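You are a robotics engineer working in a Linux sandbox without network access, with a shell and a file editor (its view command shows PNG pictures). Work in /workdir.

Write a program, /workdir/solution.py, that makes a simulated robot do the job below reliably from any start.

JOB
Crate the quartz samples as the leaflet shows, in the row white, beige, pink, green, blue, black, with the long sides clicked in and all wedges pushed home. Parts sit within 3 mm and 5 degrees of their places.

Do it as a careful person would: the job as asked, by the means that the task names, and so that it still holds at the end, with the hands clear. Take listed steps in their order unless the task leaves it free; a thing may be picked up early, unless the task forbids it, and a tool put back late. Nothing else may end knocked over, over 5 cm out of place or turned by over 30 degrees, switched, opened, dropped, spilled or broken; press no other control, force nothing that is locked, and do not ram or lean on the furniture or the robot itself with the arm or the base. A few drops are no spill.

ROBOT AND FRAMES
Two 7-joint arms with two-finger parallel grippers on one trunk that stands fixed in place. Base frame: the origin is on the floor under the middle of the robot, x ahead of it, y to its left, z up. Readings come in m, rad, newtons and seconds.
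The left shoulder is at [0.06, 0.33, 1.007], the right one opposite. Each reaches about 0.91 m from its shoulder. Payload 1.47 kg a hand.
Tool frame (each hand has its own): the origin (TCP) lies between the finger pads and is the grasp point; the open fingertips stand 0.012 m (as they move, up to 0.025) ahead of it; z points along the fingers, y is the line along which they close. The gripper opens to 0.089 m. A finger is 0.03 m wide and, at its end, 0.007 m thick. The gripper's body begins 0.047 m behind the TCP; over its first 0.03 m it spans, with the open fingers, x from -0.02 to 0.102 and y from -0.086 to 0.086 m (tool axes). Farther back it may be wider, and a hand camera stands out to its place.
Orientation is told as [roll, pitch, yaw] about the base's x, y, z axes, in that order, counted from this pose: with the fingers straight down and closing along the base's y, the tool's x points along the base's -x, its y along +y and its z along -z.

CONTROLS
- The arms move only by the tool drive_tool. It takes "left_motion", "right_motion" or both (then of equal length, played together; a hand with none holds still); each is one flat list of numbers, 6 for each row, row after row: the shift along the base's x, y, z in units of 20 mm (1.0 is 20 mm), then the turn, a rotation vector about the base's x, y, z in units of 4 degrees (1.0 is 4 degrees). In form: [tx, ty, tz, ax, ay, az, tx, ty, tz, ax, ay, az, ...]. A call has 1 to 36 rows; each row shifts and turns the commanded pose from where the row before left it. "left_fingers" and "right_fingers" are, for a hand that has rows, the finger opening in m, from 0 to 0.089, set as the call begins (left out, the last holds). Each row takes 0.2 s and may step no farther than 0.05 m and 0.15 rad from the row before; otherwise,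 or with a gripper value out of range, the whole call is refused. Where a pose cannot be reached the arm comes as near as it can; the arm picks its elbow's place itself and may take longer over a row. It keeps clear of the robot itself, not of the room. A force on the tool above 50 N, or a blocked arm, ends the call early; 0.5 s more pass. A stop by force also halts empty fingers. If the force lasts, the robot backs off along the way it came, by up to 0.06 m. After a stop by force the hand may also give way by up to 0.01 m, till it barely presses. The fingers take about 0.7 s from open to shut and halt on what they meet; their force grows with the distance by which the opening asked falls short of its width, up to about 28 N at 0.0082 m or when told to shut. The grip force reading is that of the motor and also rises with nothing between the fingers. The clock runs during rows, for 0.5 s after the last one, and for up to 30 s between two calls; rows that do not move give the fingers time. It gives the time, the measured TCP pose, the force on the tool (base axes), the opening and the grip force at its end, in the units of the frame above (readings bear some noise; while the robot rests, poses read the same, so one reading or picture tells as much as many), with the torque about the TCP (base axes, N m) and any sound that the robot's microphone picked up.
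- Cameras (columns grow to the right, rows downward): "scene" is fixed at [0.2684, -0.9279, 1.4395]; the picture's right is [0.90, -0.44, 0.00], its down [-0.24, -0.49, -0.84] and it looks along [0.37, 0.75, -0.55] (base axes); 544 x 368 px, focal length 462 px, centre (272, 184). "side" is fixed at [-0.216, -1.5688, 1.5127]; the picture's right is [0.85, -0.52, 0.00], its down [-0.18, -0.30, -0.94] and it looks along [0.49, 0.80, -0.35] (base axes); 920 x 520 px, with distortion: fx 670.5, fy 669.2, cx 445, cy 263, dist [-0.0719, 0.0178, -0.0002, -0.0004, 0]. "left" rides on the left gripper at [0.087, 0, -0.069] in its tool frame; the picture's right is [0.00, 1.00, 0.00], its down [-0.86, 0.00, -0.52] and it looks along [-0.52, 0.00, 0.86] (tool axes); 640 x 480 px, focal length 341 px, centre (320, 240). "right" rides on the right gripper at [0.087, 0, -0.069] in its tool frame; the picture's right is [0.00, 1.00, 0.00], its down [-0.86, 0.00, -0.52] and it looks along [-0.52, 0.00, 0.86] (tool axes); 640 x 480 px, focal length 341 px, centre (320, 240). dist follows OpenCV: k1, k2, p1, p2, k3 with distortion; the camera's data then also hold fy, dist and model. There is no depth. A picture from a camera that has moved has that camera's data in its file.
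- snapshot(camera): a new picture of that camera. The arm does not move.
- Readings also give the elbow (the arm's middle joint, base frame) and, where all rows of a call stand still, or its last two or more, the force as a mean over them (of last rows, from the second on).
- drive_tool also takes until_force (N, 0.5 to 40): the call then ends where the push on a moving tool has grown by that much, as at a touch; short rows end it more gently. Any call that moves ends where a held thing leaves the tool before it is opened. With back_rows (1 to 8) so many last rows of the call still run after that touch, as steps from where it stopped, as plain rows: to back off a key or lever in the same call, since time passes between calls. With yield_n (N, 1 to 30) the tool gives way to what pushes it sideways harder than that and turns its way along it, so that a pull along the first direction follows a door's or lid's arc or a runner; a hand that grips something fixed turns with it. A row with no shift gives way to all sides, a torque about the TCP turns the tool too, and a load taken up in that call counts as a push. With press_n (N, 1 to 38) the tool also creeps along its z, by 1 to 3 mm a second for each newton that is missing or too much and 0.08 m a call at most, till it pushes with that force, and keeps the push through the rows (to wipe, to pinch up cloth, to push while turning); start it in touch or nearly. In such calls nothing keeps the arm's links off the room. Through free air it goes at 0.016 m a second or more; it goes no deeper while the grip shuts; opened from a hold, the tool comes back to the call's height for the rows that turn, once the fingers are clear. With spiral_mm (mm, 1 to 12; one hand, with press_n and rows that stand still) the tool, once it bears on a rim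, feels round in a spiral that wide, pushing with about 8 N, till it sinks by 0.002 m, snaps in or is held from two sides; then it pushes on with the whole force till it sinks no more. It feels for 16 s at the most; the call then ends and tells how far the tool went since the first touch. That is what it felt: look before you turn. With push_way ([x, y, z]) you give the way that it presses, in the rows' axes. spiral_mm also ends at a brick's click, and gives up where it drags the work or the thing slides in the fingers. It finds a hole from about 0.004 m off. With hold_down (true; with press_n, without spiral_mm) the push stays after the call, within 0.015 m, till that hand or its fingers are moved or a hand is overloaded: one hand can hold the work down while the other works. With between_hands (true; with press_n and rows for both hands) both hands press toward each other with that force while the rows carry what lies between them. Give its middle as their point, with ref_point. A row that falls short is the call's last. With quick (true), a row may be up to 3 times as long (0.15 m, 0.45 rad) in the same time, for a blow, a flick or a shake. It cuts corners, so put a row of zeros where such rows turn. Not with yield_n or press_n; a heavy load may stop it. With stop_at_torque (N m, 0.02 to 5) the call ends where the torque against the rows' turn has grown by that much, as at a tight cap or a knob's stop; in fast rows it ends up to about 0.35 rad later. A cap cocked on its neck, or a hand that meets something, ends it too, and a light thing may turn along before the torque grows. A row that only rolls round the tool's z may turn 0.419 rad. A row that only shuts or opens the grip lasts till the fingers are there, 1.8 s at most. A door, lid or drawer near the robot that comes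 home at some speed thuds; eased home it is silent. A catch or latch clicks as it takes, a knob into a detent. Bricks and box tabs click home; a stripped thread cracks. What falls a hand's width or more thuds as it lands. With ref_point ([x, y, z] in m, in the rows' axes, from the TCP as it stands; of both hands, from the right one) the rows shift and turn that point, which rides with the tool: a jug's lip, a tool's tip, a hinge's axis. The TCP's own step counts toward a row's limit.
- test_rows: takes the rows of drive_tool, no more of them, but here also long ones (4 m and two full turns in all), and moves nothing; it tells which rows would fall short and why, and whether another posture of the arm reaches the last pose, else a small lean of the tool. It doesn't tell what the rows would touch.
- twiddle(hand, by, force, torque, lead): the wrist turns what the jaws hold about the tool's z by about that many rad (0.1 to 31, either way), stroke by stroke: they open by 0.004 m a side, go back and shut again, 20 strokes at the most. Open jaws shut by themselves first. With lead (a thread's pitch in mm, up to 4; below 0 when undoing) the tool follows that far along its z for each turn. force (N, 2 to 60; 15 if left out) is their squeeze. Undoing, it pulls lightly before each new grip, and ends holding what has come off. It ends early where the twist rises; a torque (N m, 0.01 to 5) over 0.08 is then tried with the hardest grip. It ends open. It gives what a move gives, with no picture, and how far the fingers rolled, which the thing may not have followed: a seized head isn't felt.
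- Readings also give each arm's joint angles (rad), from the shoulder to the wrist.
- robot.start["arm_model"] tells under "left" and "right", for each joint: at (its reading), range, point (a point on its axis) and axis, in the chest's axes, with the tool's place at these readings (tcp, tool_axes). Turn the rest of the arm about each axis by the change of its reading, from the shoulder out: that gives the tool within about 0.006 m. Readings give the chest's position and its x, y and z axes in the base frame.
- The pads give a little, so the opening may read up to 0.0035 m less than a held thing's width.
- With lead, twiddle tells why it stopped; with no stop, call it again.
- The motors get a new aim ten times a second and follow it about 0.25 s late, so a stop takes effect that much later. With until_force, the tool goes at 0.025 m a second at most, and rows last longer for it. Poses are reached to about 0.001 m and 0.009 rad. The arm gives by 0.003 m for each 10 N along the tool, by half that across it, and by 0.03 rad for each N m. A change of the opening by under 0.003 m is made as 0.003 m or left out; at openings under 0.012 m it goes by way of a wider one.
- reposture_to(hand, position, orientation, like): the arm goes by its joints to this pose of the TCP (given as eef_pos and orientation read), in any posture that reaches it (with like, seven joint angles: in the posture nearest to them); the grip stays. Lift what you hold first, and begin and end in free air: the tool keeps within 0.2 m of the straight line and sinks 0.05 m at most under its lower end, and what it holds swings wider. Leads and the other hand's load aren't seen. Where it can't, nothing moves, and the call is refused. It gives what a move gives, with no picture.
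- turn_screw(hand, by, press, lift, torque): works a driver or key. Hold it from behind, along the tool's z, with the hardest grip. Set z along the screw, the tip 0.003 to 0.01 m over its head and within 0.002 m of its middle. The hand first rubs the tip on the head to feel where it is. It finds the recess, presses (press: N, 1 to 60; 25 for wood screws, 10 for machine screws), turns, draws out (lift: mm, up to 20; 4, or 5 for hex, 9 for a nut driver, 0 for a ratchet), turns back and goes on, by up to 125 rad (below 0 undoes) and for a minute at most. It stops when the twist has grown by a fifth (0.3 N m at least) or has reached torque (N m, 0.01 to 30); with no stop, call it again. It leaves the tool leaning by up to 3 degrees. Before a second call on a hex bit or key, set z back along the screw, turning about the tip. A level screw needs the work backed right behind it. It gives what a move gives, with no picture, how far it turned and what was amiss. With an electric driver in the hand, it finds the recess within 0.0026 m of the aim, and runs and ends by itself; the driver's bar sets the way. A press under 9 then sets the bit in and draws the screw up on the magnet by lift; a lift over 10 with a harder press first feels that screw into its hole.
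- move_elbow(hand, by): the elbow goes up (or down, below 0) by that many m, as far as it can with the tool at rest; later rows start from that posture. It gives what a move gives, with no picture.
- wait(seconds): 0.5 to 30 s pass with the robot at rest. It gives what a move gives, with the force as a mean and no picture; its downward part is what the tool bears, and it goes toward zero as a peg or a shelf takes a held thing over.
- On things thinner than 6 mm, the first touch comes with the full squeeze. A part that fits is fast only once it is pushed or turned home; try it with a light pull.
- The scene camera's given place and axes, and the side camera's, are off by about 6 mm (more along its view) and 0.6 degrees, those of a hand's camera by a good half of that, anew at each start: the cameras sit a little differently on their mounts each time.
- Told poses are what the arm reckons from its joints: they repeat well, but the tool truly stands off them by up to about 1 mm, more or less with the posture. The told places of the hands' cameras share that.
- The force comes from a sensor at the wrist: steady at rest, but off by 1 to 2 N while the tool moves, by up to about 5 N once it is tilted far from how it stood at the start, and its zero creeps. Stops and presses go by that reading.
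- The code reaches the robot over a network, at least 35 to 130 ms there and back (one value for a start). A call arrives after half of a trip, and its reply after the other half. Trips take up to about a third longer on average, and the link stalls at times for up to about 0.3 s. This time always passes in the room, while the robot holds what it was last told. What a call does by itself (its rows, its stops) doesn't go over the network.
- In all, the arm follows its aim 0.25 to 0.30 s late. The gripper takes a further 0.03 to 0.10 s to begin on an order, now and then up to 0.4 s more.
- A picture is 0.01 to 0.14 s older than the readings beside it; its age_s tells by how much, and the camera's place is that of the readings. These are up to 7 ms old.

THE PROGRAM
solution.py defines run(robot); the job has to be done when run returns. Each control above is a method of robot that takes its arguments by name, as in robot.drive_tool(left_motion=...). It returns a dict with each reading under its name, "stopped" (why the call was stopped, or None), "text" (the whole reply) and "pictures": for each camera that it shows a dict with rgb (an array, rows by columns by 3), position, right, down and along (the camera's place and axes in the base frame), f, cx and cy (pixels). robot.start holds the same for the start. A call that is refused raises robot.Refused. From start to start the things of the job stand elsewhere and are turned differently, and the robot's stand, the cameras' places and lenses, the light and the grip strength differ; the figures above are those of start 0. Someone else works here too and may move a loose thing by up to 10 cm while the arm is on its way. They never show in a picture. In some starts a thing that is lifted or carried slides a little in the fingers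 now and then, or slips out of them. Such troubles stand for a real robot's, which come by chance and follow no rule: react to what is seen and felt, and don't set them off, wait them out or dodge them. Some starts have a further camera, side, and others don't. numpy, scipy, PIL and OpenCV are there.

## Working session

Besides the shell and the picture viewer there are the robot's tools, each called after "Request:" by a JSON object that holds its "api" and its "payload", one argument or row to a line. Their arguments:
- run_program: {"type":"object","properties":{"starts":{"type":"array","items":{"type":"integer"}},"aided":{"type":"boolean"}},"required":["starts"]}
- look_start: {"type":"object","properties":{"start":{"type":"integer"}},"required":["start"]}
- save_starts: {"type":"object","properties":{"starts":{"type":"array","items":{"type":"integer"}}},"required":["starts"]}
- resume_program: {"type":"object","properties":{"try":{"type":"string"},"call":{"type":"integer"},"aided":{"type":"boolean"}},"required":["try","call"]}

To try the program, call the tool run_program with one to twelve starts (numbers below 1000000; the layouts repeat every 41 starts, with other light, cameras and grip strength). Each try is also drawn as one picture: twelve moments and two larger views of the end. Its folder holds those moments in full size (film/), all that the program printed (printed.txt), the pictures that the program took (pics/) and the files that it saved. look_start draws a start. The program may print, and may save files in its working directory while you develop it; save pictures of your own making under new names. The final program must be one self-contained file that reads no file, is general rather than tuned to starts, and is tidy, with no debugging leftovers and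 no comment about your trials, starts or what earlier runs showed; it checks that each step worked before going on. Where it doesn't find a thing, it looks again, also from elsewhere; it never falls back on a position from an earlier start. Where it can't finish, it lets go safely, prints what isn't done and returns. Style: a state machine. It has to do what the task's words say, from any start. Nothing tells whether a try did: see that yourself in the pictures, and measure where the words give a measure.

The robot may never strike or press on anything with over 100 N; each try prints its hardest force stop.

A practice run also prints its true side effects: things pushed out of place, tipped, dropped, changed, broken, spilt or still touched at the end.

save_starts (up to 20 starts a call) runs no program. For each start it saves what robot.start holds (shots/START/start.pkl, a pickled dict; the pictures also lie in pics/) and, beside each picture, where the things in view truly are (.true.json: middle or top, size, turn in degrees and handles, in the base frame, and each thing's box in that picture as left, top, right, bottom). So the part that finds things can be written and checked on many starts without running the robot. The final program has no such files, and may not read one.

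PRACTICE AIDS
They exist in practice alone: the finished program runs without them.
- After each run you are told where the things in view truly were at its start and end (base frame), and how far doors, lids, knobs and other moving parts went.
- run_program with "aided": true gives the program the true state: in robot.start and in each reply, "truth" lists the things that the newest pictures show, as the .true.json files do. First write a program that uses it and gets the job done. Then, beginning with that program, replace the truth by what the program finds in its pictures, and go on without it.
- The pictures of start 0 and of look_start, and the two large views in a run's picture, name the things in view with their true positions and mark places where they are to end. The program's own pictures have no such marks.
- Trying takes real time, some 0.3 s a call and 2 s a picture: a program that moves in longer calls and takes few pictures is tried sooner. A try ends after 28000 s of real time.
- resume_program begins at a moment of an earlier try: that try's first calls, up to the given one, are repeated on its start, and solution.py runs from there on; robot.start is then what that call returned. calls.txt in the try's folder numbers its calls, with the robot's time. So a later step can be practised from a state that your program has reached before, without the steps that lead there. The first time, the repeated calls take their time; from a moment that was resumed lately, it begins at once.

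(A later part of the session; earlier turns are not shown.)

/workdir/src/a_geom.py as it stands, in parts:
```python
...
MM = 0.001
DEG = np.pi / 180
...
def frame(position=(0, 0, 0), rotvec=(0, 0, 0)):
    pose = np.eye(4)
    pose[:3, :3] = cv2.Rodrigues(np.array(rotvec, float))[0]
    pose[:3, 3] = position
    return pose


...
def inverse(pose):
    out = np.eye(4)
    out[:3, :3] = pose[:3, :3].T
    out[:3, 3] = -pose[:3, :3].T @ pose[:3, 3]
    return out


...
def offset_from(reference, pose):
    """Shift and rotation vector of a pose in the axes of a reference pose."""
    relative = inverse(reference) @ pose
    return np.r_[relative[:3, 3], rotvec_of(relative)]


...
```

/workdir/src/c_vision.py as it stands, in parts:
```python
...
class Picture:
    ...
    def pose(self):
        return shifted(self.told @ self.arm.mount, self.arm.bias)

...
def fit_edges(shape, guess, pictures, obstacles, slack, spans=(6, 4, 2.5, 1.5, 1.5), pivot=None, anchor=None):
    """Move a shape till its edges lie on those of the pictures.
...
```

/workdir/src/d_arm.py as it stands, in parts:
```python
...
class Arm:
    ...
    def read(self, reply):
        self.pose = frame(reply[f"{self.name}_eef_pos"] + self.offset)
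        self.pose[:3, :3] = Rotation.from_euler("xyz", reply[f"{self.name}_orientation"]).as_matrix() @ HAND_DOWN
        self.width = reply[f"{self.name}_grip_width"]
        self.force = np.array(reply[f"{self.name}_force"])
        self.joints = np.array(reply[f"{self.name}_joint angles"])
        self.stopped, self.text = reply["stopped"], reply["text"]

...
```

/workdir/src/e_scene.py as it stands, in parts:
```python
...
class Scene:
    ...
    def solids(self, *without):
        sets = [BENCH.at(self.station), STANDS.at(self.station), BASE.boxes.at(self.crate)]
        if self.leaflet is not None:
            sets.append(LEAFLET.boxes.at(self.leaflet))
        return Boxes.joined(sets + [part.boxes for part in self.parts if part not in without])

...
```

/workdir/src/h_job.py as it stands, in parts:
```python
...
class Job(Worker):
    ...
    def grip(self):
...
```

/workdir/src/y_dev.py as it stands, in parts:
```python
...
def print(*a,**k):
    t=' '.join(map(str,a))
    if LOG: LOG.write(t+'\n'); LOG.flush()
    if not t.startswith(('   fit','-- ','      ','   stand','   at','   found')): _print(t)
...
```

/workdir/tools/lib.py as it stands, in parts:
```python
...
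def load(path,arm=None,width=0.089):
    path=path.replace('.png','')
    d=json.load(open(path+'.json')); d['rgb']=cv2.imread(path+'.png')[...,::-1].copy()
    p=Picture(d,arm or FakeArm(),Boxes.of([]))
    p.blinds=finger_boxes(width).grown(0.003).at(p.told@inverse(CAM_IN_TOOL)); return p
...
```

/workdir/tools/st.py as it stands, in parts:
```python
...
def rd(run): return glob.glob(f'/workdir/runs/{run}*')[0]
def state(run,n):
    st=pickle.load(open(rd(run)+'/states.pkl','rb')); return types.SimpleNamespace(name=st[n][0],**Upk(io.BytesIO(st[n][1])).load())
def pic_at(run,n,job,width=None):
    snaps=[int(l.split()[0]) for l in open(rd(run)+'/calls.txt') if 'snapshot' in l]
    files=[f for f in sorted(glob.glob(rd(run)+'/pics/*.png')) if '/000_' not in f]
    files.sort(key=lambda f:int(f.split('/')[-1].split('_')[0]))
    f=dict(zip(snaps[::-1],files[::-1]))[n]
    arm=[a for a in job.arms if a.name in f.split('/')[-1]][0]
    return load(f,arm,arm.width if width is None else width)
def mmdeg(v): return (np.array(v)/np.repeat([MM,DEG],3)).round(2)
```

```bash
cd /workdir && cat src/y_dev.py tools/st.py tools/build.sh tools/t2.py tools/lib.py src/z_run.py; ls runs
```

```text
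import pickle, time, base64, copy, zlib
np.set_printoptions(precision=2, suppress=True, linewidth=200)
LOG=None
_print=print
def print(*a,**k):
    t=' '.join(map(str,a))
    if LOG: LOG.write(t+'\n'); LOG.flush()
    if not t.startswith(('   fit','-- ','      ','   stand','   at','   found')): _print(t)
class Spy:
    def __init__(s, robot, first=0):
        s.robot=robot; s.start=robot.start; s.Refused=robot.Refused; s.n=first; s.truth=robot.start.get('truth',[]); s.t0=time.time(); s.log=LOG
    def __getattr__(s, name):
        if name.startswith('__') or name=='robot': raise AttributeError(name)
        f=getattr(s.robot,name)
        def call(**kw):
            r=f(**kw); s.n+=1
            if 'truth' in r: s.truth=r['truth']
            if name=='drive_tool':
                h='left' if 'left_motion' in kw else 'right'
                opts=' '.join(f'{k.split("_")[-1]}={np.round(v,4)}' for k,v in kw.items() if not k.endswith('motion'))
                extra=dict.fromkeys(l.split('; the commanded')[0].replace('the force on the tool changed by as much as was asked','FORCE').replace(' hand)',')') for l in r['text'].split('\n') if not l.startswith(('left_','right_','clock','chest')) and 'joints allow' not in l)
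                line=f"   #{s.n} t={r['clock']:.0f} {h[0]}{len(kw[h+'_motion'])//6} {opts} {np.round(np.array(r[h+'_eef_pos'])*1000,1)} F={r[h+'_force']} w={r[h+'_grip_width']*1000:.1f} "+' | '.join(extra).replace('stopped in ','').replace(f'({h})','')
                s.log.write(line+f" g={r[h+'_grasp_force']} T={r[h+'_torque']} J={np.round(np.array(r[h+'_joint angles'])/DEG).astype(int)}\n")
                if any('FORCE' not in e for e in extra): print(line)
            elif name in('reposture_to','move_elbow'): s.log.write(f"   #{s.n} t={r['clock']} {name} pos={np.array(r[kw['hand']+'_eef_pos'])*1000} {kw['hand']} J={np.round(np.array(r[kw['hand']+'_joint angles'])/DEG).astype(int)} {r['stopped']}\n")
            elif name!='snapshot': print(f"   #{s.n} {name} {kw if name!='test_rows' else r['text']}")
            return r
        return call
def mmdeg(v): return np.array(v)/np.repeat([MM,DEG],3)
def draw(pic,items,obst=None,k=2):
    im=cv2.resize(np.ascontiguousarray(pic.rgb[...,::-1]),None,fx=k,fy=k,interpolation=cv2.INTER_CUBIC)
    for it in items:
        shape,pose=it[:2]; col=it[2] if len(it)>2 else (0,255,0)
        idx=visible_edges(pic,shape,pose,obst or Boxes.of([]))
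        if len(idx):
            px,n=edge_lines(pic,shape,pose,idx)
            for p,nn in zip(px,n):
                t=np.array([nn[1],-nn[0]])*1.5; a=((p+0.5)*k-0.5+t)*16; b=((p+0.5)*k-0.5-t)*16
                cv2.line(im,tuple(a.astype(int)),tuple(b.astype(int)),col,1,cv2.LINE_AA,4)
    return im
def part_from_truth(t):
    c=np.array(t['centre']); n=t['name']; yaw=t['yaw']*DEG
    if 'wedge' in n:
        p=frame(c,(0,0,yaw+np.pi/2))@frame((-0.015,0,-0.010)); return Part(WEDGE,p)
    if 'batten' in n: return Part(BATTEN,frame(c,(0,0,yaw))@frame((0,0,-0.0075)))
    if 'lid' in n: return Part(LID,frame(c,(0,0,yaw))@frame((0,0,-0.0135)))

class Pk(pickle.Pickler):
    def persistent_id(s,o):
        if isinstance(o,Kind): return 'K'+o.name
        if isinstance(o,Spy): return 'robot'
class Upk(pickle.Unpickler):
    def persistent_load(s,i): return s.robot if i=='robot' else {k.name:k for k in (COMB,SAMPLE,SIDE,END,BATTEN,LID,WEDGE)}[i[1:]]
    def find_class(s,m,n): return globals()[n] if n in ('Arm','Scene','Part','Seat','Plan','Grip','Boxes') else super().find_class(m,n)
def freeze(o):
    import sys,types,io
    m=types.ModuleType('devmod'); sys.modules['devmod']=m
    for c in (Arm,Scene,Part,Seat,Plan,Grip,Boxes): c.__module__='devmod'; setattr(m,c.__name__,c)
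    f=io.BytesIO(); Pk(f).dump(o); return f.getvalue()
def thaw(b,robot):
    import io
    u=Upk(io.BytesIO(b)); u.robot=robot; return u.load()
def desc(pl):
    g=pl.grip; z=g.pose[:3,2]
    return f"{pl.seat or 'fetch '+pl.part.kind.name}: {pl.arm.name} tilt{np.degrees(np.arctan2(z[0],-z[2])):.0f} lean{np.degrees(np.arcsin(z[1])):.0f} tw{yaw_of(g.nudge)/DEG:.0f} x{g.pose[0,3]*1000:.0f} z{g.pose[2,3]*1000:.0f} open{pl.opening*1000:.0f} cost{pl.cost:.1f}"
class DevJob(Job):
    STATES='get_ready calibrate survey clear_the_way choose approach grip carry look_across put_down lower click_in push_in push_home release check search recover inspect give_up'.split()
    def __init__(s,robot):
        super().__init__(robot)
        for n in dir(Job):
            if n in s.STATES or n in getattr(Job,'MORE',()): setattr(s,n,s.wrap(n,getattr(s,n)))
    def wrap(s,n,f):
        def g():
            if n=='approach': print(f'== #{s.robot.n}',desc(s.plan))
            else: print('--',n,s.robot.n)
            if n not in('get_ready','calibrate','survey'):
                d={k:v for k,v in s.__dict__.items() if not callable(v) and k not in('robot','pictures')}
                s.robot.states.setdefault(s.robot.n,(n,freeze(d)))
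            if n=='clear_the_way':
                for p in s.scene.parts:
                    if p.kind in FETCHING_HOLDS: print('     ',p.kind.name,np.round(p.pose[:3,3]*1000),round(yaw_of(p.pose)/DEG))
                print('     ',[p.colour for p in s.scene.parts if p.colour],'station',s.scene.station[:3,3]*1000)
            return f()
        g.__name__=n
        return g
    def debug(s,tag,pictures,part,guess,fit):
        print(f'   fit {tag}',mmdeg(offset_from(guess,fit.pose)).round(1),f'share {fit.share:.2f} n {fit.count} doubt',mmdeg(fit.doubt).round(1), *(['crate-station',mmdeg(offset_from(s.scene.station,fit.pose))[[0,1,2,5]].round(1)] if part is None else []))
        if part is not None:
            cv2.imwrite(f'ov_{s.robot.n:03d}.jpg',draw(pictures[0],[(part.kind.shape,fit.pose)]+[(BASE,s.scene.crate,(255,0,0))],Boxes.joined([s.scene.solids(part).grown(-0.0003)])),[1,80])
def dev_run(robot,state=None,cls=None,first=None):
    global LOG; LOG=open('log.txt','w')
    spy=Spy(robot); spy.states={}; job=(cls or DevJob)(spy); st=None
    if state:
        spy.n,name,b=pickle.loads(zlib.decompress(base64.b64decode(state)))
        job.__dict__.update(thaw(b,spy))
        for a in job.arms:
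            if not hasattr(a,'offset'): a.offset=a.bias+np.array({'left':[1.48,0.33,0.09],'right':[0.58,0.85,-0.09]}[a.name])*MM
        for a in job.arms: a.read(robot.start); a.parking=Arm(robot,a.name).parking if 'arm_model' in robot.start else tool_pose([0.55, a.side * 0.56, 1.07, 0, -0.05, np.pi + a.side * 0.4])
        st=getattr(job,first or name)
    try: job.run(st)
    finally: pickle.dump(spy.states,open('states.pkl','wb')); print('real',time.time()-spy.t0)
exec(open('/workdir/tools/lib.py').read())
import io,re,types
class Upk(pickle.Unpickler):
    def persistent_load(s,i): return None if i=='robot' else {k.name:k for k in (COMB,SAMPLE,SIDE,END,BATTEN,LID,WEDGE)}[i[1:]]
    def find_class(s,m,n): return globals()[n] if m=='devmod' else super().find_class(m,n)
def rd(run): return glob.glob(f'/workdir/runs/{run}*')[0]
def state(run,n):
    st=pickle.load(open(rd(run)+'/states.pkl','rb')); return types.SimpleNamespace(name=st[n][0],**Upk(io.BytesIO(st[n][1])).load())
def pic_at(run,n,job,width=None):
    snaps=[int(l.split()[0]) for l in open(rd(run)+'/calls.txt') if 'snapshot' in l]
    files=[f for f in sorted(glob.glob(rd(run)+'/pics/*.png')) if '/000_' not in f]
    files.sort(key=lambda f:int(f.split('/')[-1].split('_')[0]))
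    f=dict(zip(snaps[::-1],files[::-1]))[n]
    arm=[a for a in job.arms if a.name in f.split('/')[-1]][0]
    return load(f,arm,arm.width if width is None else width)
def mmdeg(v): return (np.array(v)/np.repeat([MM,DEG],3)).round(2)
#!/bin/bash
# usage: build.sh [tail [run call]]
cd /workdir
if [ -z "$1" ]; then cat src/[a-x]_*.py | grep -v '# DEV$' | cat -s > solution.py
else cat src/[a-x]_*.py src/y_dev.py src/$1.py > solution.py; fi
if [ -n "$2" ]; then python3 - $2 $3 >> solution.py <<'PY'
import pickle,sys,zlib,base64
st=pickle.load(open(f'/workdir/runs/{sys.argv[1]}/states.pkl','rb')); n=int(sys.argv[2])
print("STATE='"+base64.b64encode(zlib.compress(pickle.dumps((n,*st[n])))).decode()+"'")
print('resume at',n,st[n][0],file=sys.stderr)
PY
fi
if [ -n "$4" ]; then echo "FIRST=\"$4\"" >> solution.py; fi
python3 -c "import ast;ast.parse(open('/workdir/solution.py').read())"; wc -l solution.py
exec(open('/workdir/tools/lib.py').read())
def desc(pl):
    g=pl.grip; z=g.pose[:3,2]
    return f"{pl.arm.name[0]} tilt{np.degrees(np.arctan2(z[0],-z[2])):.0f} lean{np.degrees(np.arcsin(z[1])):.0f} tw{yaw_of(g.nudge)/DEG:.0f} x{g.pose[0,3]*1000:.0f} c{pl.cost:.1f}"
for s in map(int,sys.argv[1:]):
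    sc=true_scene(s); R=robot_of(s); arms=[Arm(R,n) for n in('left','right')]; out=[]; t=time.time(); seats=leaflet_steps()
    for kind in (BATTEN,LID,WEDGE):
        later=sc.foreseen(seats,kind); parts=[p for p in sc.parts if p.kind is kind]; ss=[x for x in seats if x.kind is kind]
        plans=match_up(later,arms,parts,ss)
        out.append(kind.name+' '+' '.join(f'{p.cost:.1f}' for p in plans))
        free=[x for x in ss if x not in [p.seat for p in plans]]
        for p,seat in zip([p for p in parts if p not in [q.part for q in plans]],free):
            t1=time.time(); pl=plan_fetching(sc,later,arms,p,seat)
            r=min(np.linalg.norm((p.middle-a.shoulder)[:2]) for a in arms)
            out.append(f"\n      FETCH {np.round((p.middle-sc.station[:3,3])[:2]*1000)} yaw{yaw_of(p.pose)/DEG:.0f} r={r:.3f} "+(desc(pl)+f' to {np.round((pl.goal[:3,3]-sc.station[:3,3])[:2]*1000)} {yaw_of(pl.goal)/DEG:.0f}' if pl else 'NONE')+f' {time.time()-t1:.0f}s\n     ')
            if pl: p.pose=pl.goal
    print(s,sc.station[:2,3],*out,f'{time.time()-t:.0f}s',flush=True)
import glob,json,pickle,sys,time
src=''.join(open(f).read() for f in sorted(glob.glob('/workdir/src/[a-x]_*.py')))
exec(compile(src,'core','exec'))
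sys.path.insert(0,'/workdir/tools')
from truth import truth
from mont import mont
np.set_printoptions(precision=4,suppress=True,linewidth=160)
class FakeArm:
    def __init__(s): s.mount=np.eye(4); s.bias=np.zeros(3)
CAM_IN_TOOL=np.eye(4); CAM_IN_TOOL[:3,:3]=Rotation.from_matrix(np.array([[0,1,0],[-0.855,0,-0.519],[-0.519,0,0.855]]).T).as_matrix(); CAM_IN_TOOL[:3,3]=[0.087,0,-0.069]
def load(path,arm=None,width=0.089):
    path=path.replace('.png','')
    d=json.load(open(path+'.json')); d['rgb']=cv2.imread(path+'.png')[...,::-1].copy()
    p=Picture(d,arm or FakeArm(),Boxes.of([]))
    p.blinds=finger_boxes(width).grown(0.003).at(p.told@inverse(CAM_IN_TOOL)); return p
def draw(pic,items,obst=None,k=2):
    im=cv2.resize(np.ascontiguousarray(pic.rgb[...,::-1]),None,fx=k,fy=k,interpolation=cv2.INTER_CUBIC)
    for it in items:
        shape,pose=it[:2]; col=it[2] if len(it)>2 else (0,255,0)
        idx=visible_edges(pic,shape,pose,obst or Boxes.of([]))
        if len(idx):
            px,n=edge_lines(pic,shape,pose,idx)
            for p,nn in zip(px,n):
                t=np.array([nn[1],-nn[0]])*1.5; a=((p+0.5)*k-0.5+t)*16; b=((p+0.5)*k-0.5-t)*16
                cv2.line(im,tuple(a.astype(int)),tuple(b.astype(int)),col,1,cv2.LINE_AA,4)
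    return im
def robot_of(s):
    class R: start=pickle.load(open(f'/workdir/shots/{s}/start.pkl','rb'))
    return R
def part_from_truth(t):
    c=np.array(t['centre']); n=t['name']; yaw=t['yaw']*DEG
    if 'wedge' in n:
        p=frame(c,(0,0,yaw+np.pi/2))@frame((-0.015,0,-0.010)); return Part(WEDGE,p)
    if 'batten' in n: return Part(BATTEN,frame(c,(0,0,yaw))@frame((0,0,-0.0075)))
    if 'lid' in n: return Part(LID,frame(c,(0,0,yaw))@frame((0,0,-0.0135)))
def true_scene(s):
    P,th=truth(s); sc=Scene(frame(P),frame(P),[],None,True)
    for k,st in((COMB,COMB_STANDS),(SIDE,SIDE_STANDS),(END,END_STANDS)): sc.parts+=[Part(k,sc.station@x,sunk=22) for x in st]
    sc.parts+=[Part(SAMPLE,sc.station@x,c,22) for x,c in zip(SAMPLE_STANDS,'beige green black white blue pink'.split())]
    for t in th:
        p=part_from_truth(t)
        if p: p.pose[2,3]=0.74; sc.parts.append(p)
    return sc
def survey_of(run):
    s=int(run.split('start')[1]); cal=pickle.load(open(f'/workdir/runs/{run}/cal.pkl','rb'))
    arms={}
    for n in cal:
        a=FakeArm(); a.mount=cal[n][0]; a.bias=cal['left'][1][:3,3]-cal[n][1][:3,3]; arms[n]=a
    pics=[load(f,arms[f.split('_')[-1][:-4]]) for f in sorted(glob.glob(f'/workdir/runs/{run}/pics/*_left.png')+glob.glob(f'/workdir/runs/{run}/pics/*_right.png')) if '/000_' not in f]
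    tr=true_scene(s); sc=Scene(cal['left'][1],cal['left'][1],[],None,True)
    for k,st in((COMB,COMB_STANDS),(SIDE,SIDE_STANDS),(END,END_STANDS),(SAMPLE,SAMPLE_STANDS)): sc.parts+=[Part(k,sc.station@x,sunk=22) for x in st]
    return sc,pics,tr
RUNS='007_start8 007_start29 009_start18 009_start12 009_start22 009_start25 009_start33 009_start34 009_start3 010_start36'.split()
def run(robot):
    dev_run(robot,globals().get('STATE'),first=globals().get('FIRST'))
003_start0
004_start8
005_start8
006_start8
007_start29
007_start8
008_start8
009_start12
009_start15
009_start18
009_start19
009_start22
009_start25
009_start3
009_start33
009_start34
009_start36
010_start36
011_start3
012_start3
013_start3
014_start3
015_start3
016_start3
017_start3
018_start3
019_start12
019_start25
```

```bash
cd /workdir && grep -n "" runs/019_start12/log.txt | sed -n '/== #8/,$p' | cut -c1-200 | head -40; ls runs/019_start12 | head -30; grep "fit part" runs/019_start25/log.txt | head -90 | cut -c1-120
```

```text
133:== #83 near comb: left tilt0 lean0 tw0 x-0 z45 open33 cost0.0
134:   #84 t=190 r19  [ 551.6 -559.2 1069.6] F=[0.2, -0.1, -0.2] w=14.8  g=0.0 T=[0.02, 0.01, 0.0] J=[-17  11 -10  88   3  79  -4]
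135:   #85 t=195 l21 fingers=0.033 [448.9 -30.6 852.3] F=[-0.1, 0.0, -0.3] w=33.1  g=0.1 T=[-0.02, -0.02, 0.01] J=[ 19  21  26 112 -12  50 -39]
136:   fit part [ 0.7 -0.1 -0.2  0.  -0.  -0.1] share 0.70 n 265 doubt [0.1 0.1 0.2 0.2 0.  0.1]
137:-- grip 86
138:   #87 t=196 l4  [449.4 -29.7 821.3] F=[0.2, 0.0, 0.1] w=33.1  g=0.1 T=[-0.02, 0.02, 0.0] J=[ 19  24  25 113 -14  46 -38]
139:   #88 t=198 l6 force=4 [450.7 -29.6 790.9] F=[0.2, 0.1, -0.1] w=33.1  g=0.2 T=[-0.02, 0.03, 0.01] J=[ 20  28  24 114 -16  42 -36]
140:   #89 t=200 l3 fingers=0.0 [450.7 -29.7 792. ] F=[0.1, -0.7, 1.2] w=9.2  g=27.4 T=[-0.02, 0.02, 0.0] J=[ 20  28  24 114 -17  42 -36]
141:   #90 t=202 l4  [450.5 -29.5 818.7] F=[0.1, 0.2, -0.4] w=9.2  g=27.9 T=[-0.05, 0.01, 0.0] J=[ 19  25  25 113 -15  45 -37]
142:-- carry 90
143:   #91 t=205 l12  [598.8 -30.8 835. ] F=[0.1, 0.2, -0.6] w=9.2  g=28.3 T=[-0.05, 0.01, 0.01] J=[ 19  45  21  77 -17  61 -47]
144:   fit part [ 1.6  0.1 -2.4 -0.1 -2.5 -0. ] share 0.48 n 146 doubt [0.1 0.1 0.2 0.2 0.2 0.1]
145:   fit part [ 0.2  0.1 -0.   0.  -0.  -0. ] share 0.25 n 135 doubt [0.1 0.1 0.2 0.1 0.1 0.1]
146:   fit crate [ 0.   0.8  0.1 -0.  -0.   0.1] share 0.61 n 341 doubt [0.1 0.1 0.1 0.  0.  0.1] crate-station [0.2 0.8 0.3 0.2]
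147:-- lower 92
148:   #93 t=206 l1  [598.7 -29.7 831.3] F=[0.0, -0.1, -0.4] w=9.2  g=27.5 T=[0.0, 0.0, 0.01] J=[ 19  45  21  77 -16  61 -47]
149:   #94 t=207 l2  [599.4 -29.5 825.9] F=[-0.1, -0.2, 0.1] w=9.2  g=27.5 T=[-0.08, 0.01, 0.01] J=[ 19  45  21  78 -17  60 -47]
150:   #95 t=209 l6 force=6 [599.1 -29.4 816.6] F=[0.1, 0.0, 0.4] w=9.2 row 6 : FORCE g=27.9 T=[-0.17, -0.01, 0.02] J=[ 19  46  20  78 -17  59 -47]
151:   at [ 0.  -0.2  5.2 -0.1  0.1  0. ]
152:peck 5.2
153:   #96 t=210 l3  [598.4 -29.6 820.7] F=[2.4, 0.2, 0.4] w=8.8  g=27.9 T=[-0.04, -0.06, -0.04] J=[ 20  45  20  78 -17  59 -47]
154:   #97 t=211 l4 force=6 [598.5 -29.2 816.5] F=[1.5, -0.1, 0.3] w=8.8 row 4 : FORCE g=27.8 T=[0.07, -0.06, -0.04] J=[ 19  46  20  78 -17  59 -47]
155:   at [ 0.1  0.5  5.1  0.   0.2 -0.1]
156:peck 5.1
157:   #98 t=213 l3  [598.6 -29.6 819.4] F=[0.2, 0.0, -0.4] w=8.8  g=28.3 T=[-0.01, 0.03, 0.01] J=[ 19  46  21  78 -17  59 -47]
158:   #99 t=214 l4 force=6 [599.4 -29.7 816.6] F=[-0.2, 0.4, 0.4] w=8.8 row 4 : FORCE g=28.4 T=[0.0, 0.01, 0.01] J=[ 19  46  20  77 -17  60 -47]
159:   at [-0.1 -0.2  5.2  0.3 -0.1 -0.2]
160:peck 5.2
161:   #100 t=215 l3  [599.5 -29.2 821. ] F=[-2.2, -1.0, 0.7] w=8.8  g=27.9 T=[-0.07, 0.16, -0.06] J=[ 19  46  20  78 -17  60 -47]
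162:   #101 t=217 l4 force=6 [598.9 -29.2 816.8] F=[0.7, -2.9, 0.0] w=8.8 row 4 : FORCE g=27.9 T=[-0.05, 0.01, -0.01] J=[ 19  45  20  79 -17  58 -47]
163:   at [ 0.2 -0.1  5.4 -0.3  0.1  0.2]
164:peck 5.4
165:   #102 t=218 l3  [599.  -28.8 818.8] F=[-0.6, -0.4, 0.0] w=8.8  g=28.1 T=[0.0, 0.06, -0.01] J=[ 20  46  20  78 -17  59 -47]
166:   #103 t=219 l4 force=6 [599.5 -29.3 816.7] F=[-1.4, 2.5, 1.0] w=8.8 row 4 : FORCE g=27.8 T=[0.04, 0.08, -0.03] J=[ 19  46  20  78 -17  59 -47]
167:   at [ 0.2 -0.3  5.3  0.2 -0.  -0.2]
168:peck 5.3
169:   #104 t=220 l3  [598.6 -29.7 820.5] F=[1.8, 1.1, 0.7] w=8.8  g=27.7 T=[0.03, -0.1, -0.03] J=[ 19  45  20  78 -17  59 -47]
170:   #105 t=222 l4 force=6 [597.6 -29.7 816.6] F=[1.8, -0.3, 0.1] w=9.2 row 4 : FORCE g=28.0 T=[-0.13, -0.04, -0.05] J=[ 19  45  20  79 -17  59 -47]
171:   at [-0.2  1.3  5.2 -0.1  0.1 -0.2]
172:peck 5.2
calls.txt
film
film.png
log.txt
ov_043.jpg
ov_056.jpg
ov_065.jpg
ov_069.jpg
ov_075.jpg
ov_083.jpg
ov_086.jpg
ov_092.jpg
ov_114.jpg
ov_136.jpg
ov_158.jpg
ov_180.jpg
ov_202.jpg
pics
printed.txt
solution.py
states.pkl
   fit part [ 0.9  0.4 -0.4  0.1 -0.1 -0.2] share 0.79 n 78 doubt [0.6 0.1 0.3 0.5 0.5 0.1]
   fit part [-0.   0.  -0.1  0.1  0.   0. ] share 0.81 n 78 doubt [0.6 0.1 0.3 0.5 0.5 0.1]
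   fit part [ 1.  -3.   0.   0.1  0.  -1.3] share 0.54 n 98 doubt [0.6 0.1 0.3 0.5 0.5 0.1]
   fit part [-0.5  0.3  0.2  0.1 -0.  -0.3] share 0.70 n 236 doubt [0.1 0.1 0.2 0.3 0.  0.1]
   fit part [-0.1 -0.1  0.2 -0.1  0.1 -0.4] share 0.59 n 125 doubt [0.1 0.1 0.1 0.3 0.1 0.1]
   fit part [-0.  -0.   0.1 -0.   0.  -0. ] share 0.57 n 126 doubt [0.1 0.1 0.1 0.1 0.1 0.1]
   fit part [-0.3  0.   0.3  0.1  0.1 -0.1] share 0.62 n 236 doubt [0.1 0.1 0.2 0.5 0.2 0.1]
   fit part [-0.7  0.2 -0.1  0.1 -0.  -0.2] share 0.71 n 234 doubt [0.1 0.1 0.2 0.3 0.  0.1]
   fit part [ 0.2 -0.   0.  -0.  -0.1 -0.4] share 0.62 n 123 doubt [0.1 0.1 0.1 0.3 0.1 0.1]
   fit part [ 0.1  0.3  0.1  0.  -0.  -0.1] share 0.58 n 129 doubt [0.1 0.1 0.1 0.1 0.1 0.1]
   fit part [-0.3 -0.   0.4  0.1  0.2 -0. ] share 0.66 n 236 doubt [0.2 0.1 0.3 0.4 0.2 0.1]
   fit part [ 0.  -1.1 -0.1  0.  -0.   0.1] share 0.83 n 34 doubt [0.5 0.4 0.7 0.5 0.  0.3]
   fit part [ 0.1  0.1  0.3 -0.   0.4 -0.2] share 0.87 n 20 doubt [0.4 0.1 1.7 0.5 0.3 0.2]
   fit part [ 0.1  0.1  0.  -0.  -0.  -0.1] share 0.60 n 20 doubt [0.3 0.1 0.2 0.1 0.1 0.2]
   fit part [-0.8 -0.1 -0.7  0.1  0.4  0.1] share 0.79 n 34 doubt [0.6 0.6 0.7 0.8 0.8 0.3]
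   fit part [-0.1 -1.   0.2  0.1  0.  -0. ] share 0.75 n 55 doubt [0.3 0.2 0.7 0.3 0.  0.2]
   fit part [ 0.1  0.2 -0.  -0.1 -0.  -0.2] share 0.88 n 47 doubt [0.2 0.2 0.2 0.2 0.1 0.4]
   fit part [ 0.1  0.3 -0.   0.  -0.  -0.1] share 0.87 n 47 doubt [0.1 0.1 0.1 0.1 0.1 0.2]
   fit part [-0.5 -0.4 -0.4  0.2  0.5 -0.1] share 0.82 n 56 doubt [0.3 0.2 0.5 0.3 0.2 0.2]
   fit part [ 0.1 -1.7 -0.1  0.1 -0.   0.2] share 0.75 n 39 doubt [0.2 0.4 0.7 0.5 0.  0.3]
   fit part [ 0.9 -0.1  0.2  0.3 -0.7 -0.1] share 0.88 n 39 doubt [0.2 0.2 0.3 0.3 0.2 0.3]
   fit part [ 0.4 -0.4 -0.1  0.  -0.  -0.1] share 0.81 n 37 doubt [0.1 0.1 0.2 0.1 0.1 0.2]
   fit part [ 0.4  0.2 -0.6 -0.3 -0.6  0.2] share 0.85 n 39 doubt [0.2 0.6 0.4 0.8 0.2 0.3]
   fit part [-0.6 -1.2 -0.2  0.   0.   0. ] share 0.68 n 54 doubt [0.3 0.2 0.4 0.4 0.  0.2]
   fit part [ 0.5 -0.3  0.2 -0.3  0.3 -0. ] share 0.79 n 47 doubt [0.2 0.2 0.2 0.2 0.1 0.4]
   fit part [ 0.5  0.   0.1 -0.  -0.   0. ] share 0.64 n 47 doubt [0.2 0.1 0.2 0.1 0.1 0.2]
   fit part [ 0.1  0.4 -0.5  0.2  0.4 -0.1] share 0.68 n 57 doubt [0.3 0.3 0.5 0.4 0.2 0.3]
   fit part [ 0.8 -1.1 -0.4  0.1  0.   0.2] share 0.68 n 54 doubt [0.3 0.3 0.4 0.4 0.  0.2]
   fit part [ 0.2  0.2  0.9 -0.   0.4 -0.2] share 0.91 n 47 doubt [0.2 0.2 0.2 0.2 0.1 0.4]
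   fit part [ 0.2  0.3  0.   0.  -0.  -0.1] share 0.55 n 47 doubt [0.3 0.1 0.2 0.1 0.1 0.2]
   fit part [ 0.2 -0.  -0.1  0.1 -0.3  0.1] share 0.84 n 52 doubt [0.3 0.3 0.5 0.4 0.2 0.2]
   fit part [ 0.4 -1.2 -0.3 -0.1  0.   0.2] share 0.78 n 54 doubt [0.3 0.3 0.4 0.4 0.  0.2]
   fit part [ 0.   0.3  0.5 -0.   0.3 -0.1] share 0.73 n 46 doubt [0.2 0.3 0.3 0.2 0.1 0.4]
   fit part [ 0.2  0.2  0.   0.  -0.  -0.1] share 0.50 n 46 doubt [0.2 0.2 0.2 0.1 0.1 0.2]
   fit part [ 0.   0.1 -0.2  0.1 -0.3 -0.5] share 0.85 n 53 doubt [0.3 0.3 0.4 0.4 0.2 0.2]
   fit part [-2.3  0.1  0.2 -0.  -0.  -0. ] share 0.81 n 156 doubt [0.1 0.2 0.2 0.2 0.  0.1]
   fit part [-0.  -0.1 -0.2  0.  -0.1 -0.2] share 0.67 n 68 doubt [0.1 0.3 0.3 0.2 0.1 0.2]
   fit part [-0.1 -0.3 -0.   0.  -0.  -0.1] share 0.66 n 68 doubt [0.1 0.1 0.2 0.1 0.1 0.1]
   fit part [-0.2  0.1  0.3  0.1 -0.1 -0. ] share 0.75 n 148 doubt [0.2 0.2 0.3 0.2 0.1 0.1]
   fit part [-2.8 -0.1  0.2 -0.1  0.   0.1] share 0.80 n 116 doubt [0.2 0.2 0.3 0.2 0.  0.1]
   fit part [-1.2 -1.   0.2 -0.4  0.3 -0.2] share 0.64 n 65 doubt [0.2 0.2 0.1 0.2 0.1 0.2]
   fit part [-0.2 -0.1  0.1  0.  -0.  -0.1] share 0.57 n 64 doubt [0.1 0.2 0.1 0.1 0.1 0.1]
   fit part [-1.7  0.1 -0.2  0.   0.4  0. ] share 0.73 n 116 doubt [0.6 0.2 0.4 0.2 0.3 0.1]
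   fit part [-2.4  0.7  0.2 -0.  -0.  -0. ] share 0.82 n 129 doubt [0.2 0.4 0.3 0.4 0.  0.1]
   fit part [-0.7  0.1 -0.3  0.   0.3 -0.2] share 0.59 n 67 doubt [0.1 0.2 0.3 0.5 0.3 0.1]
   fit part [-0.1  0.1 -0.1  0.   0.  -0.1] share 0.55 n 67 doubt [0.1 0.1 0.2 0.1 0.1 0.1]
   fit part [ 0.2  0.1 -0.4  0.2 -0.1  0.2] share 0.71 n 129 doubt [0.4 0.5 0.5 0.6 0.4 0.1]
   fit part [-2.4 -0.2  0.1  0.   0.  -0. ] share 0.76 n 128 doubt [0.2 0.4 0.3 0.4 0.  0.1]
   fit part [ 0.8 -0.4  0.7 -0.  -0.3 -0.4] share 0.56 n 62 doubt [0.1 0.2 0.3 0.5 0.2 0.3]
   fit part [-0.1 -0.3  0.  -0.   0.  -0.1] share 0.50 n 67 doubt [0.1 0.1 0.1 0.1 0.1 0.2]
   fit part [ 0.2 -0.1 -0.  -0.1 -0.1  0.1] share 0.74 n 128 doubt [0.5 0.5 0.5 0.6 0.4 0.1]
   fit part [-1.2 -0.2 -0.1 -0.   0.  -0.1] share 0.92 n 39 doubt [1.7 0.1 0.6 0.5 0.5 0.1]
   fit part [ 0.1 -0.2 -0.2  0.   0.   0.1] share 0.91 n 39 doubt [1.7 0.1 0.6 0.5 0.5 0.1]
   fit part [ 0.7  0.2  1.2  0.  -0.4 -0.3] share 0.90 n 22 doubt [3.8 0.2 0.7 0.5 0.5 0.1]
   fit part [ 0.   0.3  0.   0.  -0.  -0.2] share 0.68 n 22 doubt [0.4 0.1 0.2 0.1 0.1 0.1]
   fit part [ 1.5 -0.7 -0.   0.1 -0.4 -0. ] share 0.81 n 39 doubt [2.2 0.2 0.9 1.  0.7 0.1]
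   fit part [ 0.  -0.8 -0.8 -0.7  0.1 -0.1] share 0.74 n 173 doubt [0.2 0.1 0.3 0.7 0.2 0.1]
   fit part [ 2.   0.8 -0.  -0.  -0.1 -0.2] share 0.87 n 50 doubt [0.3 0.1 0.5 0.5 0.4 0.1]
   fit part [-0.1  0.1 -0.2  0.   0.3 -0.2] share 0.84 n 21 doubt [1.3 0.3 2.5 0.5 2.4 0.2]
   fit part [-0.1  0.2  0.   0.   0.  -0.1] share 0.81 n 21 doubt [0.1 0.1 0.2 0.1 0.1 0.1]
   fit part [-0.2 -0.5 -0.1  0.1  0.  -0.2] share 0.76 n 50 doubt [0.5 0.2 0.9 1.  0.9 0.1]
   fit part [-0.2 -1.3  0.4 -0.3  0.2 -0.1] share 0.75 n 193 doubt [0.1 0.1 0.1 0.1 0.1 0.1]
   fit part [-0.   0.4  0.7  0.4 -0.1 -0.2] share 0.62 n 146 doubt [0.1 0.1 0.1 0.1 0.1 0.1]
   fit part [-0.   0.2 -0.   0.  -0.  -0.2] share 0.41 n 146 doubt [0.1 0.1 0.2 0.1 0.1 0.1]
   fit part [-0.3 -0.5 -0.1 -0.1 -0.1 -0.3] share 0.71 n 134 doubt [0.2 0.1 0.2 0.1 0.1 0.1]
   fit part [ 1.4 -0.5 -0.   0.   0.  -1.5] share 0.87 n 50 doubt [0.2 0.1 0.6 0.5 0.5 0.4]
   fit part [ 1.5  0.2 -0.9  0.  -1.   0.1] share 0.87 n 42 doubt [0.3 0.3 0.8 0.5 0.5 0.4]
   fit part [ 0.7  0.2  0.1  0.  -0.   0. ] share 0.71 n 42 doubt [0.1 0.2 0.2 0.1 0.1 0.2]
   fit part [ 0.1 -0.2 -0.   0.1  0.1  0.4] share 0.75 n 36 doubt [0.4 0.1 0.9 1.  1.  0.5]
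   fit part [ 3.4 -0.7 -0.2  0.   0.3 -0.1] share 0.83 n 58 doubt [0.4 0.1 0.6 0.5 0.4 0.4]
   fit part [ 3.  -0.2 -2.5 -0.  -0.8 -0.1] share 0.74 n 36 doubt [0.5 0.3 0.8 0.5 0.5 0.4]
   fit part [ 0.1 -0.2  0.  -0.  -0.  -0. ] share 0.55 n 34 doubt [0.2 0.2 0.2 0.1 0.1 0.2]
   fit part [-0.2 -0.3 -0.2 -0.2  0.1 -0.1] share 0.65 n 56 doubt [0.6 0.1 0.9 0.8 0.6 0.4]
   fit part [ 0.4  0.5 -0.1  0.  -0.1 -0.9] share 0.85 n 73 doubt [0.2 0.1 0.5 0.5 0.5 0.4]
   fit part [ 1.  -0.3  0.7 -0.1 -0.4 -0.2] share 0.70 n 75 doubt [0.3 0.2 0.5 0.5 1.2 0.3]
   fit part [ 0.3 -0.2 -0.  -0.  -0.  -0.1] share 0.69 n 75 doubt [0.1 0.1 0.2 0.1 0.1 0.2]
   fit part [ 0.8 -0.  -0.4 -0.1 -0.1 -0.4] share 0.92 n 42 doubt [0.2 0.1 0.7 1.  1.  0.5]
   fit part [-1.   0.4 -0.  -0.  -0.1  0.2] share 0.79 n 73 doubt [0.2 0.1 0.5 0.5 0.5 0.4]
   fit part [ 0.3 -0.2  0.3 -0.1  0.6 -0.1] share 0.72 n 73 doubt [0.4 0.2 0.3 0.5 1.4 0.3]
   fit part [ 0.2 -0.1 -0.  -0.  -0.  -0.1] share 0.71 n 73 doubt [0.2 0.1 0.2 0.1 0.1 0.2]
   fit part [ 0.5 -0.3 -0.5 -0.  -0.1 -0.4] share 0.92 n 42 doubt [0.2 0.1 0.7 1.  1.  0.5]
   fit part [ 0.2 -0.2 -0.5 -0.1  0.1 -0.4] share 0.71 n 201 doubt [0.1 0.1 0.2 0.6 0.5 0.4]
   fit part [ 0.3 -0.7 -0.3 -0.4  0.3  0.4] share 0.66 n 211 doubt [0.1 0.1 0.2 0.7 0.5 0.3]
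   fit part [ 0.9 -0.4 -0.5 -0.3  0.6  0.4] share 0.64 n 207 doubt [0.1 0.1 0.2 0.6 0.5 0.4]
   fit part [ 0.6  0.  -0.4  0.2  0.7 -1. ] share 0.63 n 211 doubt [0.1 0.1 0.2 0.6 0.5 0.3]
```

View /workdir/runs/019_start12/ov_092.jpg

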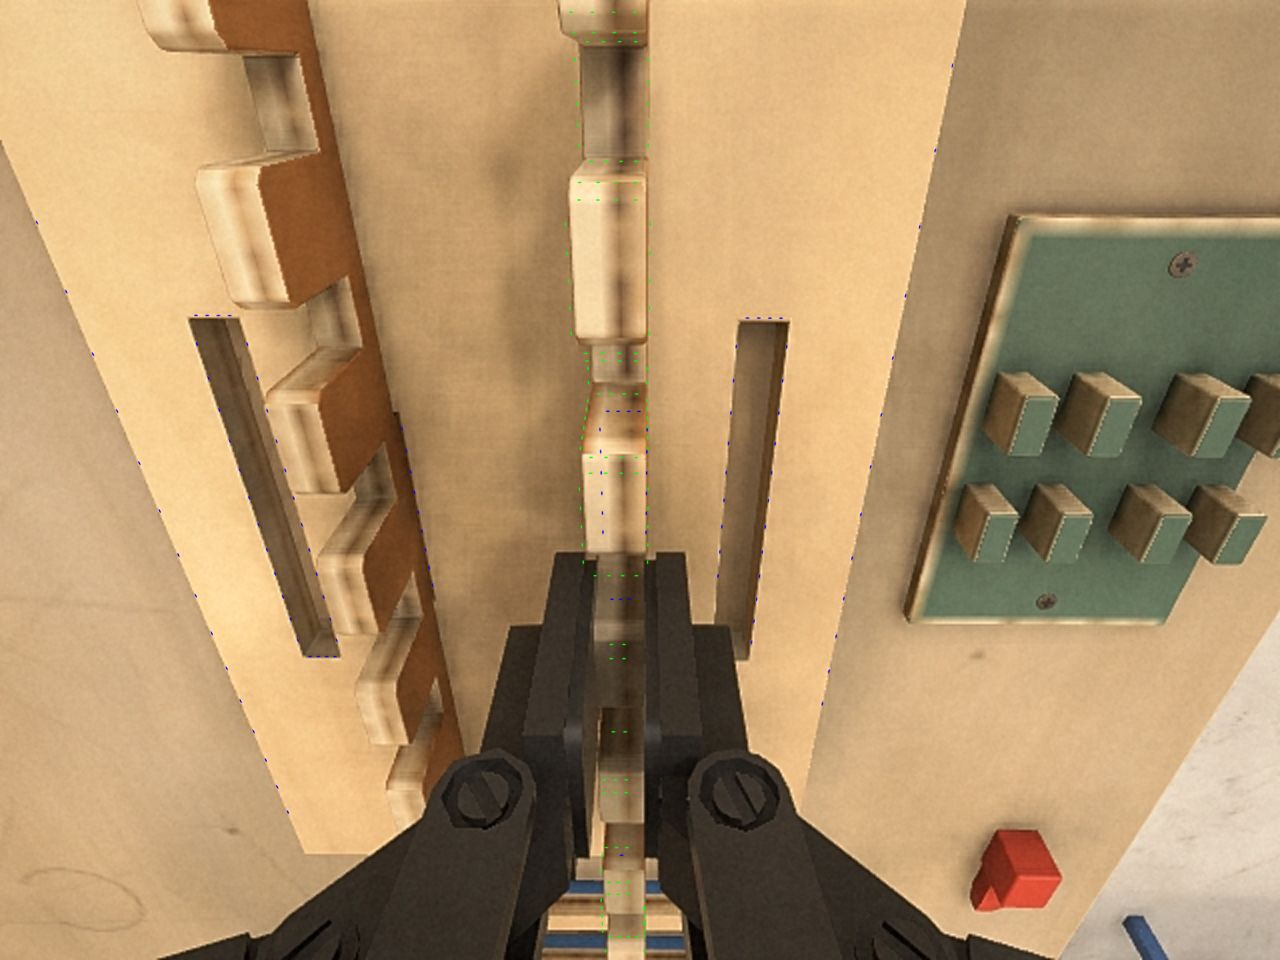

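```bash
cd /workdir && cat > tools/t13.py <<'E'
exec(open('/workdir/tools/st.py').read())
run=sys.argv[1]
st=pickle.load(open(rd(run)+'/states.pkl','rb'))
for n in sorted(st):
    if st[n][0] not in('lower','push_in'): continue
    j=state(run,n); pl=j.plan; arm=pl.arm; part=pl.part
    pic=pic_at(run,n,j)
    miss=offset_from(pl.grip.pose,arm.grasp)
    guess=arm.pose@inverse(arm.grasp); piv=arm.grasp[:3,3]; sol=j.scene.solids(part)
    t=time.time()
    out=[]
    for dz,dp in itertools.product((0,-3,-6,-10),(0,-3,3,-7,7)):
        g=guess@frame(piv)@frame((0,0,dz*MM),(0,dp*DEG,0))@frame(-piv)
        f=fit_edges(part.kind.shape,g,[pic],sol,(1,0.4,3,0.1,3,0.2),(8,5,3,2,1.5,1.5),piv)
        out.append((round(f.share,2),f.count,mmdeg(offset_from(guess@frame(piv),f.pose@frame(piv)))[[0,2,4]].round(1).tolist()))
    tight=fit_edges(part.kind.shape,guess,[pic],sol,(0.4,0.3,0.2,0.1,0.1,0.2),(3,2,1.5,1.5),piv)
    print(n,part.kind.name,f'tight {tight.share:.2f} first',out[0],'best',sorted(out)[::-1][:2],f'{time.time()-t:.1f}s')
E
python3 tools/t13.py 019_start12 | head -3; python3 tools/t13.py 019_start25
```

```text
75 comb tight 0.62 first (0.62, 116, [-0.1, -0.1, 0.1]) best [(0.63, 116, [0.0, -0.2, 0.2]), (0.62, 116, [-0.1, -0.1, 0.1])] 0.2s
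92 comb tight 0.23 first (0.46, 115, [-0.4, -2.5, -2.5]) best [(0.58, 119, [0.3, -5.2, -0.3]), (0.58, 118, [0.3, -5.2, -0.3])] 0.2s
114 comb tight 0.26 first (0.43, 120, [-0.1, -2.3, -2.2]) best [(0.56, 125, [0.4, -4.7, 0.2]), (0.55, 125, [0.4, -4.7, 0.2])] 0.2s
73 comb tight 0.57 first (0.57, 118, [-0.0, 0.1, 0.1]) best [(0.57, 118, [0.0, 0.1, 0.1]), (0.57, 118, [-0.0, 0.1, 0.1])] 0.2s
88 comb tight 0.60 first (0.6, 114, [-0.0, 0.0, -0.1]) best [(0.61, 114, [-0.0, 0.0, -0.1]), (0.6, 114, [0.0, -0.0, -0.1])] 0.2s
103 sample tight 0.63 first (0.88, 18, [0.4, 0.8, 0.2]) best [(0.91, 18, [0.8, -1.3, 0.4]), (0.91, 18, [0.7, -1.1, 0.3])] 0.1s
117 sample tight 0.87 first (0.87, 45, [0.0, 0.0, -0.0]) best [(0.89, 42, [-0.4, 0.8, -0.2]), (0.88, 45, [0.0, -0.0, -0.0])] 0.1s
133 sample tight 0.85 first (0.9, 36, [0.2, 0.2, -0.2]) best [(0.9, 36, [0.2, 0.2, -0.2]), (0.9, 36, [0.2, 0.2, -0.2])] 0.1s
149 sample tight 0.64 first (0.73, 43, [0.4, 0.1, 0.3]) best [(0.78, 43, [0.8, 0.3, 0.7]), (0.73, 45, [0.4, 0.1, 0.3])] 0.1s
165 sample tight 0.68 first (0.9, 45, [0.6, 0.9, 0.4]) best [(0.9, 45, [0.6, 0.9, 0.4]), (0.9, 45, [0.6, 0.9, 0.4])] 0.1s
179 sample tight 0.57 first (0.71, 45, [0.2, 0.5, 0.3]) best [(0.72, 45, [0.2, 0.5, 0.3]), (0.72, 45, [0.2, 0.4, 0.3])] 0.1s
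195 long side tight 0.69 first (0.68, 64, [-0.0, -0.1, -0.0]) best [(0.71, 60, [-0.7, 0.9, 1.7]), (0.68, 64, [-0.0, -0.1, -0.0])] 0.2s
217 long side tight 0.58 first (0.6, 60, [0.0, 0.3, 0.2]) best [(0.6, 60, [0.0, 0.3, 0.2]), (0.6, 60, [0.0, 0.3, 0.2])] 0.1s
234 end tight 0.53 first (0.56, 64, [-0.1, -0.3, 0.2]) best [(0.56, 64, [-0.1, -0.3, 0.4]), (0.56, 64, [-0.1, -0.3, 0.2])] 0.1s
253 end tight 0.53 first (0.54, 60, [0.1, 0.6, -0.3]) best [(0.56, 62, [0.1, 0.6, -0.3]), (0.55, 62, [0.1, 0.6, -0.3])] 0.1s
278 batten tight 0.69 first (0.96, 19, [0.0, 1.2, -0.6]) best [(0.96, 19, [0.0, 1.2, -0.6]), (0.96, 19, [-0.1, 1.1, -0.6])] 0.1s
297 batten tight 0.89 first (0.89, 19, [0.1, 0.2, 0.1]) best [(0.9, 19, [0.4, -0.6, 0.8]), (0.89, 19, [0.1, 0.2, 0.1])] 0.1s
313 lid tight 0.44 first (0.62, 143, [-0.1, 0.8, -0.1]) best [(0.62, 143, [-0.0, 0.7, -0.1]), (0.62, 143, [-0.1, 0.8, -0.1])] 0.2s
328 wedge tight 0.79 first (0.86, 36, [0.2, -0.7, -0.8]) best [(0.86, 36, [0.4, -1.3, -0.6]), (0.86, 36, [0.2, -0.7, -0.8])] 0.1s
343 wedge tight 0.66 first (0.71, 31, [-0.0, -0.2, -0.5]) best [(0.73, 30, [-0.1, 0.1, -0.3]), (0.72, 29, [0.3, -0.5, -0.5])] 0.1s
358 wedge tight 0.70 first (0.71, 73, [0.1, 0.1, -0.1]) best [(0.71, 73, [0.1, 0.1, -0.1]), (0.7, 73, [0.3, 0.2, 0.6])] 0.1s
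373 wedge tight 0.70 first (0.75, 65, [0.4, 0.4, 0.2]) best [(0.77, 61, [0.5, 0.3, 1.0]), (0.77, 60, [0.5, 0.4, 1.0])] 0.1s
```

```bash
cd /workdir && grep -n -B3 -A12 "fingers met" runs/019_start25/log.txt | cut -c1-170 | head -30; grep -A14 -m1 -- "-- click_in" runs/019_start25/log.txt | cut -c1-190
```

```text
56-   #44 t=103 l4  [769.2  85.4 798.5] F=[0.3, -0.3, 0.4] w=46.8  g=0.0 T=[0.01, 0.1, 0.04] J=[ 43  58 -30  75   1  29  72]
57-   #45 t=105 l6 force=4 [783.8  90.6 772.9] F=[0.3, 0.2, 1.5] w=46.8 row 6 : FORCE g=0.0 T=[0.03, 0.07, 0.02] J=[ 40  63 -28  70   2  29  72]
58-   #46 t=107 l6  [754.3  79.8 823.8] F=[0.2, -0.1, 0.0] w=46.8  g=0.0 T=[0.01, 0.07, 0.03] J=[ 46  53 -31  80   0  29  73]
59:Trouble in grip: the fingers met something on their way to the batten
60--- recover 46
61--- search 46
62-   #47 t=108.4 move_elbow pos=[754.7  79.6 823.8] left J=[ 41  51 -25  80 -10  30  79] None
63-   #48 t=113 l18 fingers=0.089 [720.2 129.8 999.6] F=[0.2, -0.3, 0.3] w=88.8  g=0.2 T=[0.06, 0.07, 0.03] J=[ 34  38 -28  65  19  68 133]
64-   #50 t=118 l24 fingers=0.089 [715.9 112.6 940.2] F=[0.1, -0.1, 0.6] w=88.8  g=0.1 T=[0.02, 0.1, 0.04] J=[20 28 -2 92  1 36 -1]
65-   #52 t=122 l18 fingers=0.089 [669.1 100.4 983.6] F=[0.2, -0.3, 0.5] w=88.8  g=0.1 T=[0.03, 0.1, 0.04] J=[  5  19  18  99 -11  39 -98]
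66-   fit crate [-0.4  1.1 -0.   0.  -0.  -0. ] share 0.91 n 300 doubt [0.1 0.1 0.1 0.  0.  0.1] crate-station [-0.4  1.1 -0.  -0. ]
67--- clear_the_way 53
68-      lid [ 567. -374.  740.] 109
69-      batten [719. 531. 740.] 176
70-      batten [792.  89. 740.] 54
71-      wedge [532. 288. 740.] 114
-- click_in 202
   #203 t=393 l6 n=16 n=2 way=[ 0  0 -1] [628.7  61.  892. ] F=[-1.7, 0.3, 13.6] w=9.2  g=27.6 T=[0.1, 0.1, 0.08] J=[ 26  32  -4  86  11  59 -73]
   at [ 0.1 -0.1  1.   0.2 -0.1  0.1]
   #204 t=395 l6 n=24 n=2 way=[ 0  0 -1] [628.4  61.5 891.2] F=[-1.3, 1.0, 21.2] w=8.8 heard: snap g=28.0 T=[0.01, 0.11, 0.01] J=[ 26  32  -3  87  11  58 -73]
   #204 t=395 l6 n=24 n=2 way=[ 0  0 -1] [628.4  61.5 891.2] F=[-1.3, 1.0, 21.2] w=8.8 heard: snap
   at [-0.3  0.1  0.2  0.4 -0.2  0.1]
   #205 t=396 l4 n=2 n=2 way=[ 0  0 -1] [628.5  61.6 891.2] F=[4.5, -2.9, 2.2] w=9.2  g=27.9 T=[0.01, -0.09, 0.22] J=[ 25  32  -3  86  11  59 -73]
-- release 205
   #206 t=398 l3 fingers=0.015 [628.5  61.5 891.2] F=[0.1, -0.5, 0.6] w=15.6  g=0.0 T=[0.09, 0.04, 0.02] J=[ 25  32  -3  86  11  59 -73]
   #207 t=400 l7  [626.7  70.8 947.6] F=[0.1, -0.8, 0.6] w=15.6  g=0.1 T=[0.13, 0.02, 0.01] J=[ 25  29  -3  82  10  67 -72]
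-- check 207
   fit crate [-0.3  0.1  0.   0.  -0.  -0.1] share 0.57 n 321 doubt [0.1 0.1 0.3 0.  0.  0. ] crate-station [ 0.   0.4 -0.2 -0.2]
   fit part [-0.2  0.1  0.3  0.1 -0.1 -0. ] share 0.75 n 148 doubt [0.2 0.2 0.3 0.2 0.1 0.1]
-- choose 208
== #208 near long side: left tilt-8 lean0 tw0 x-8 z126 open33 cost0.6
```

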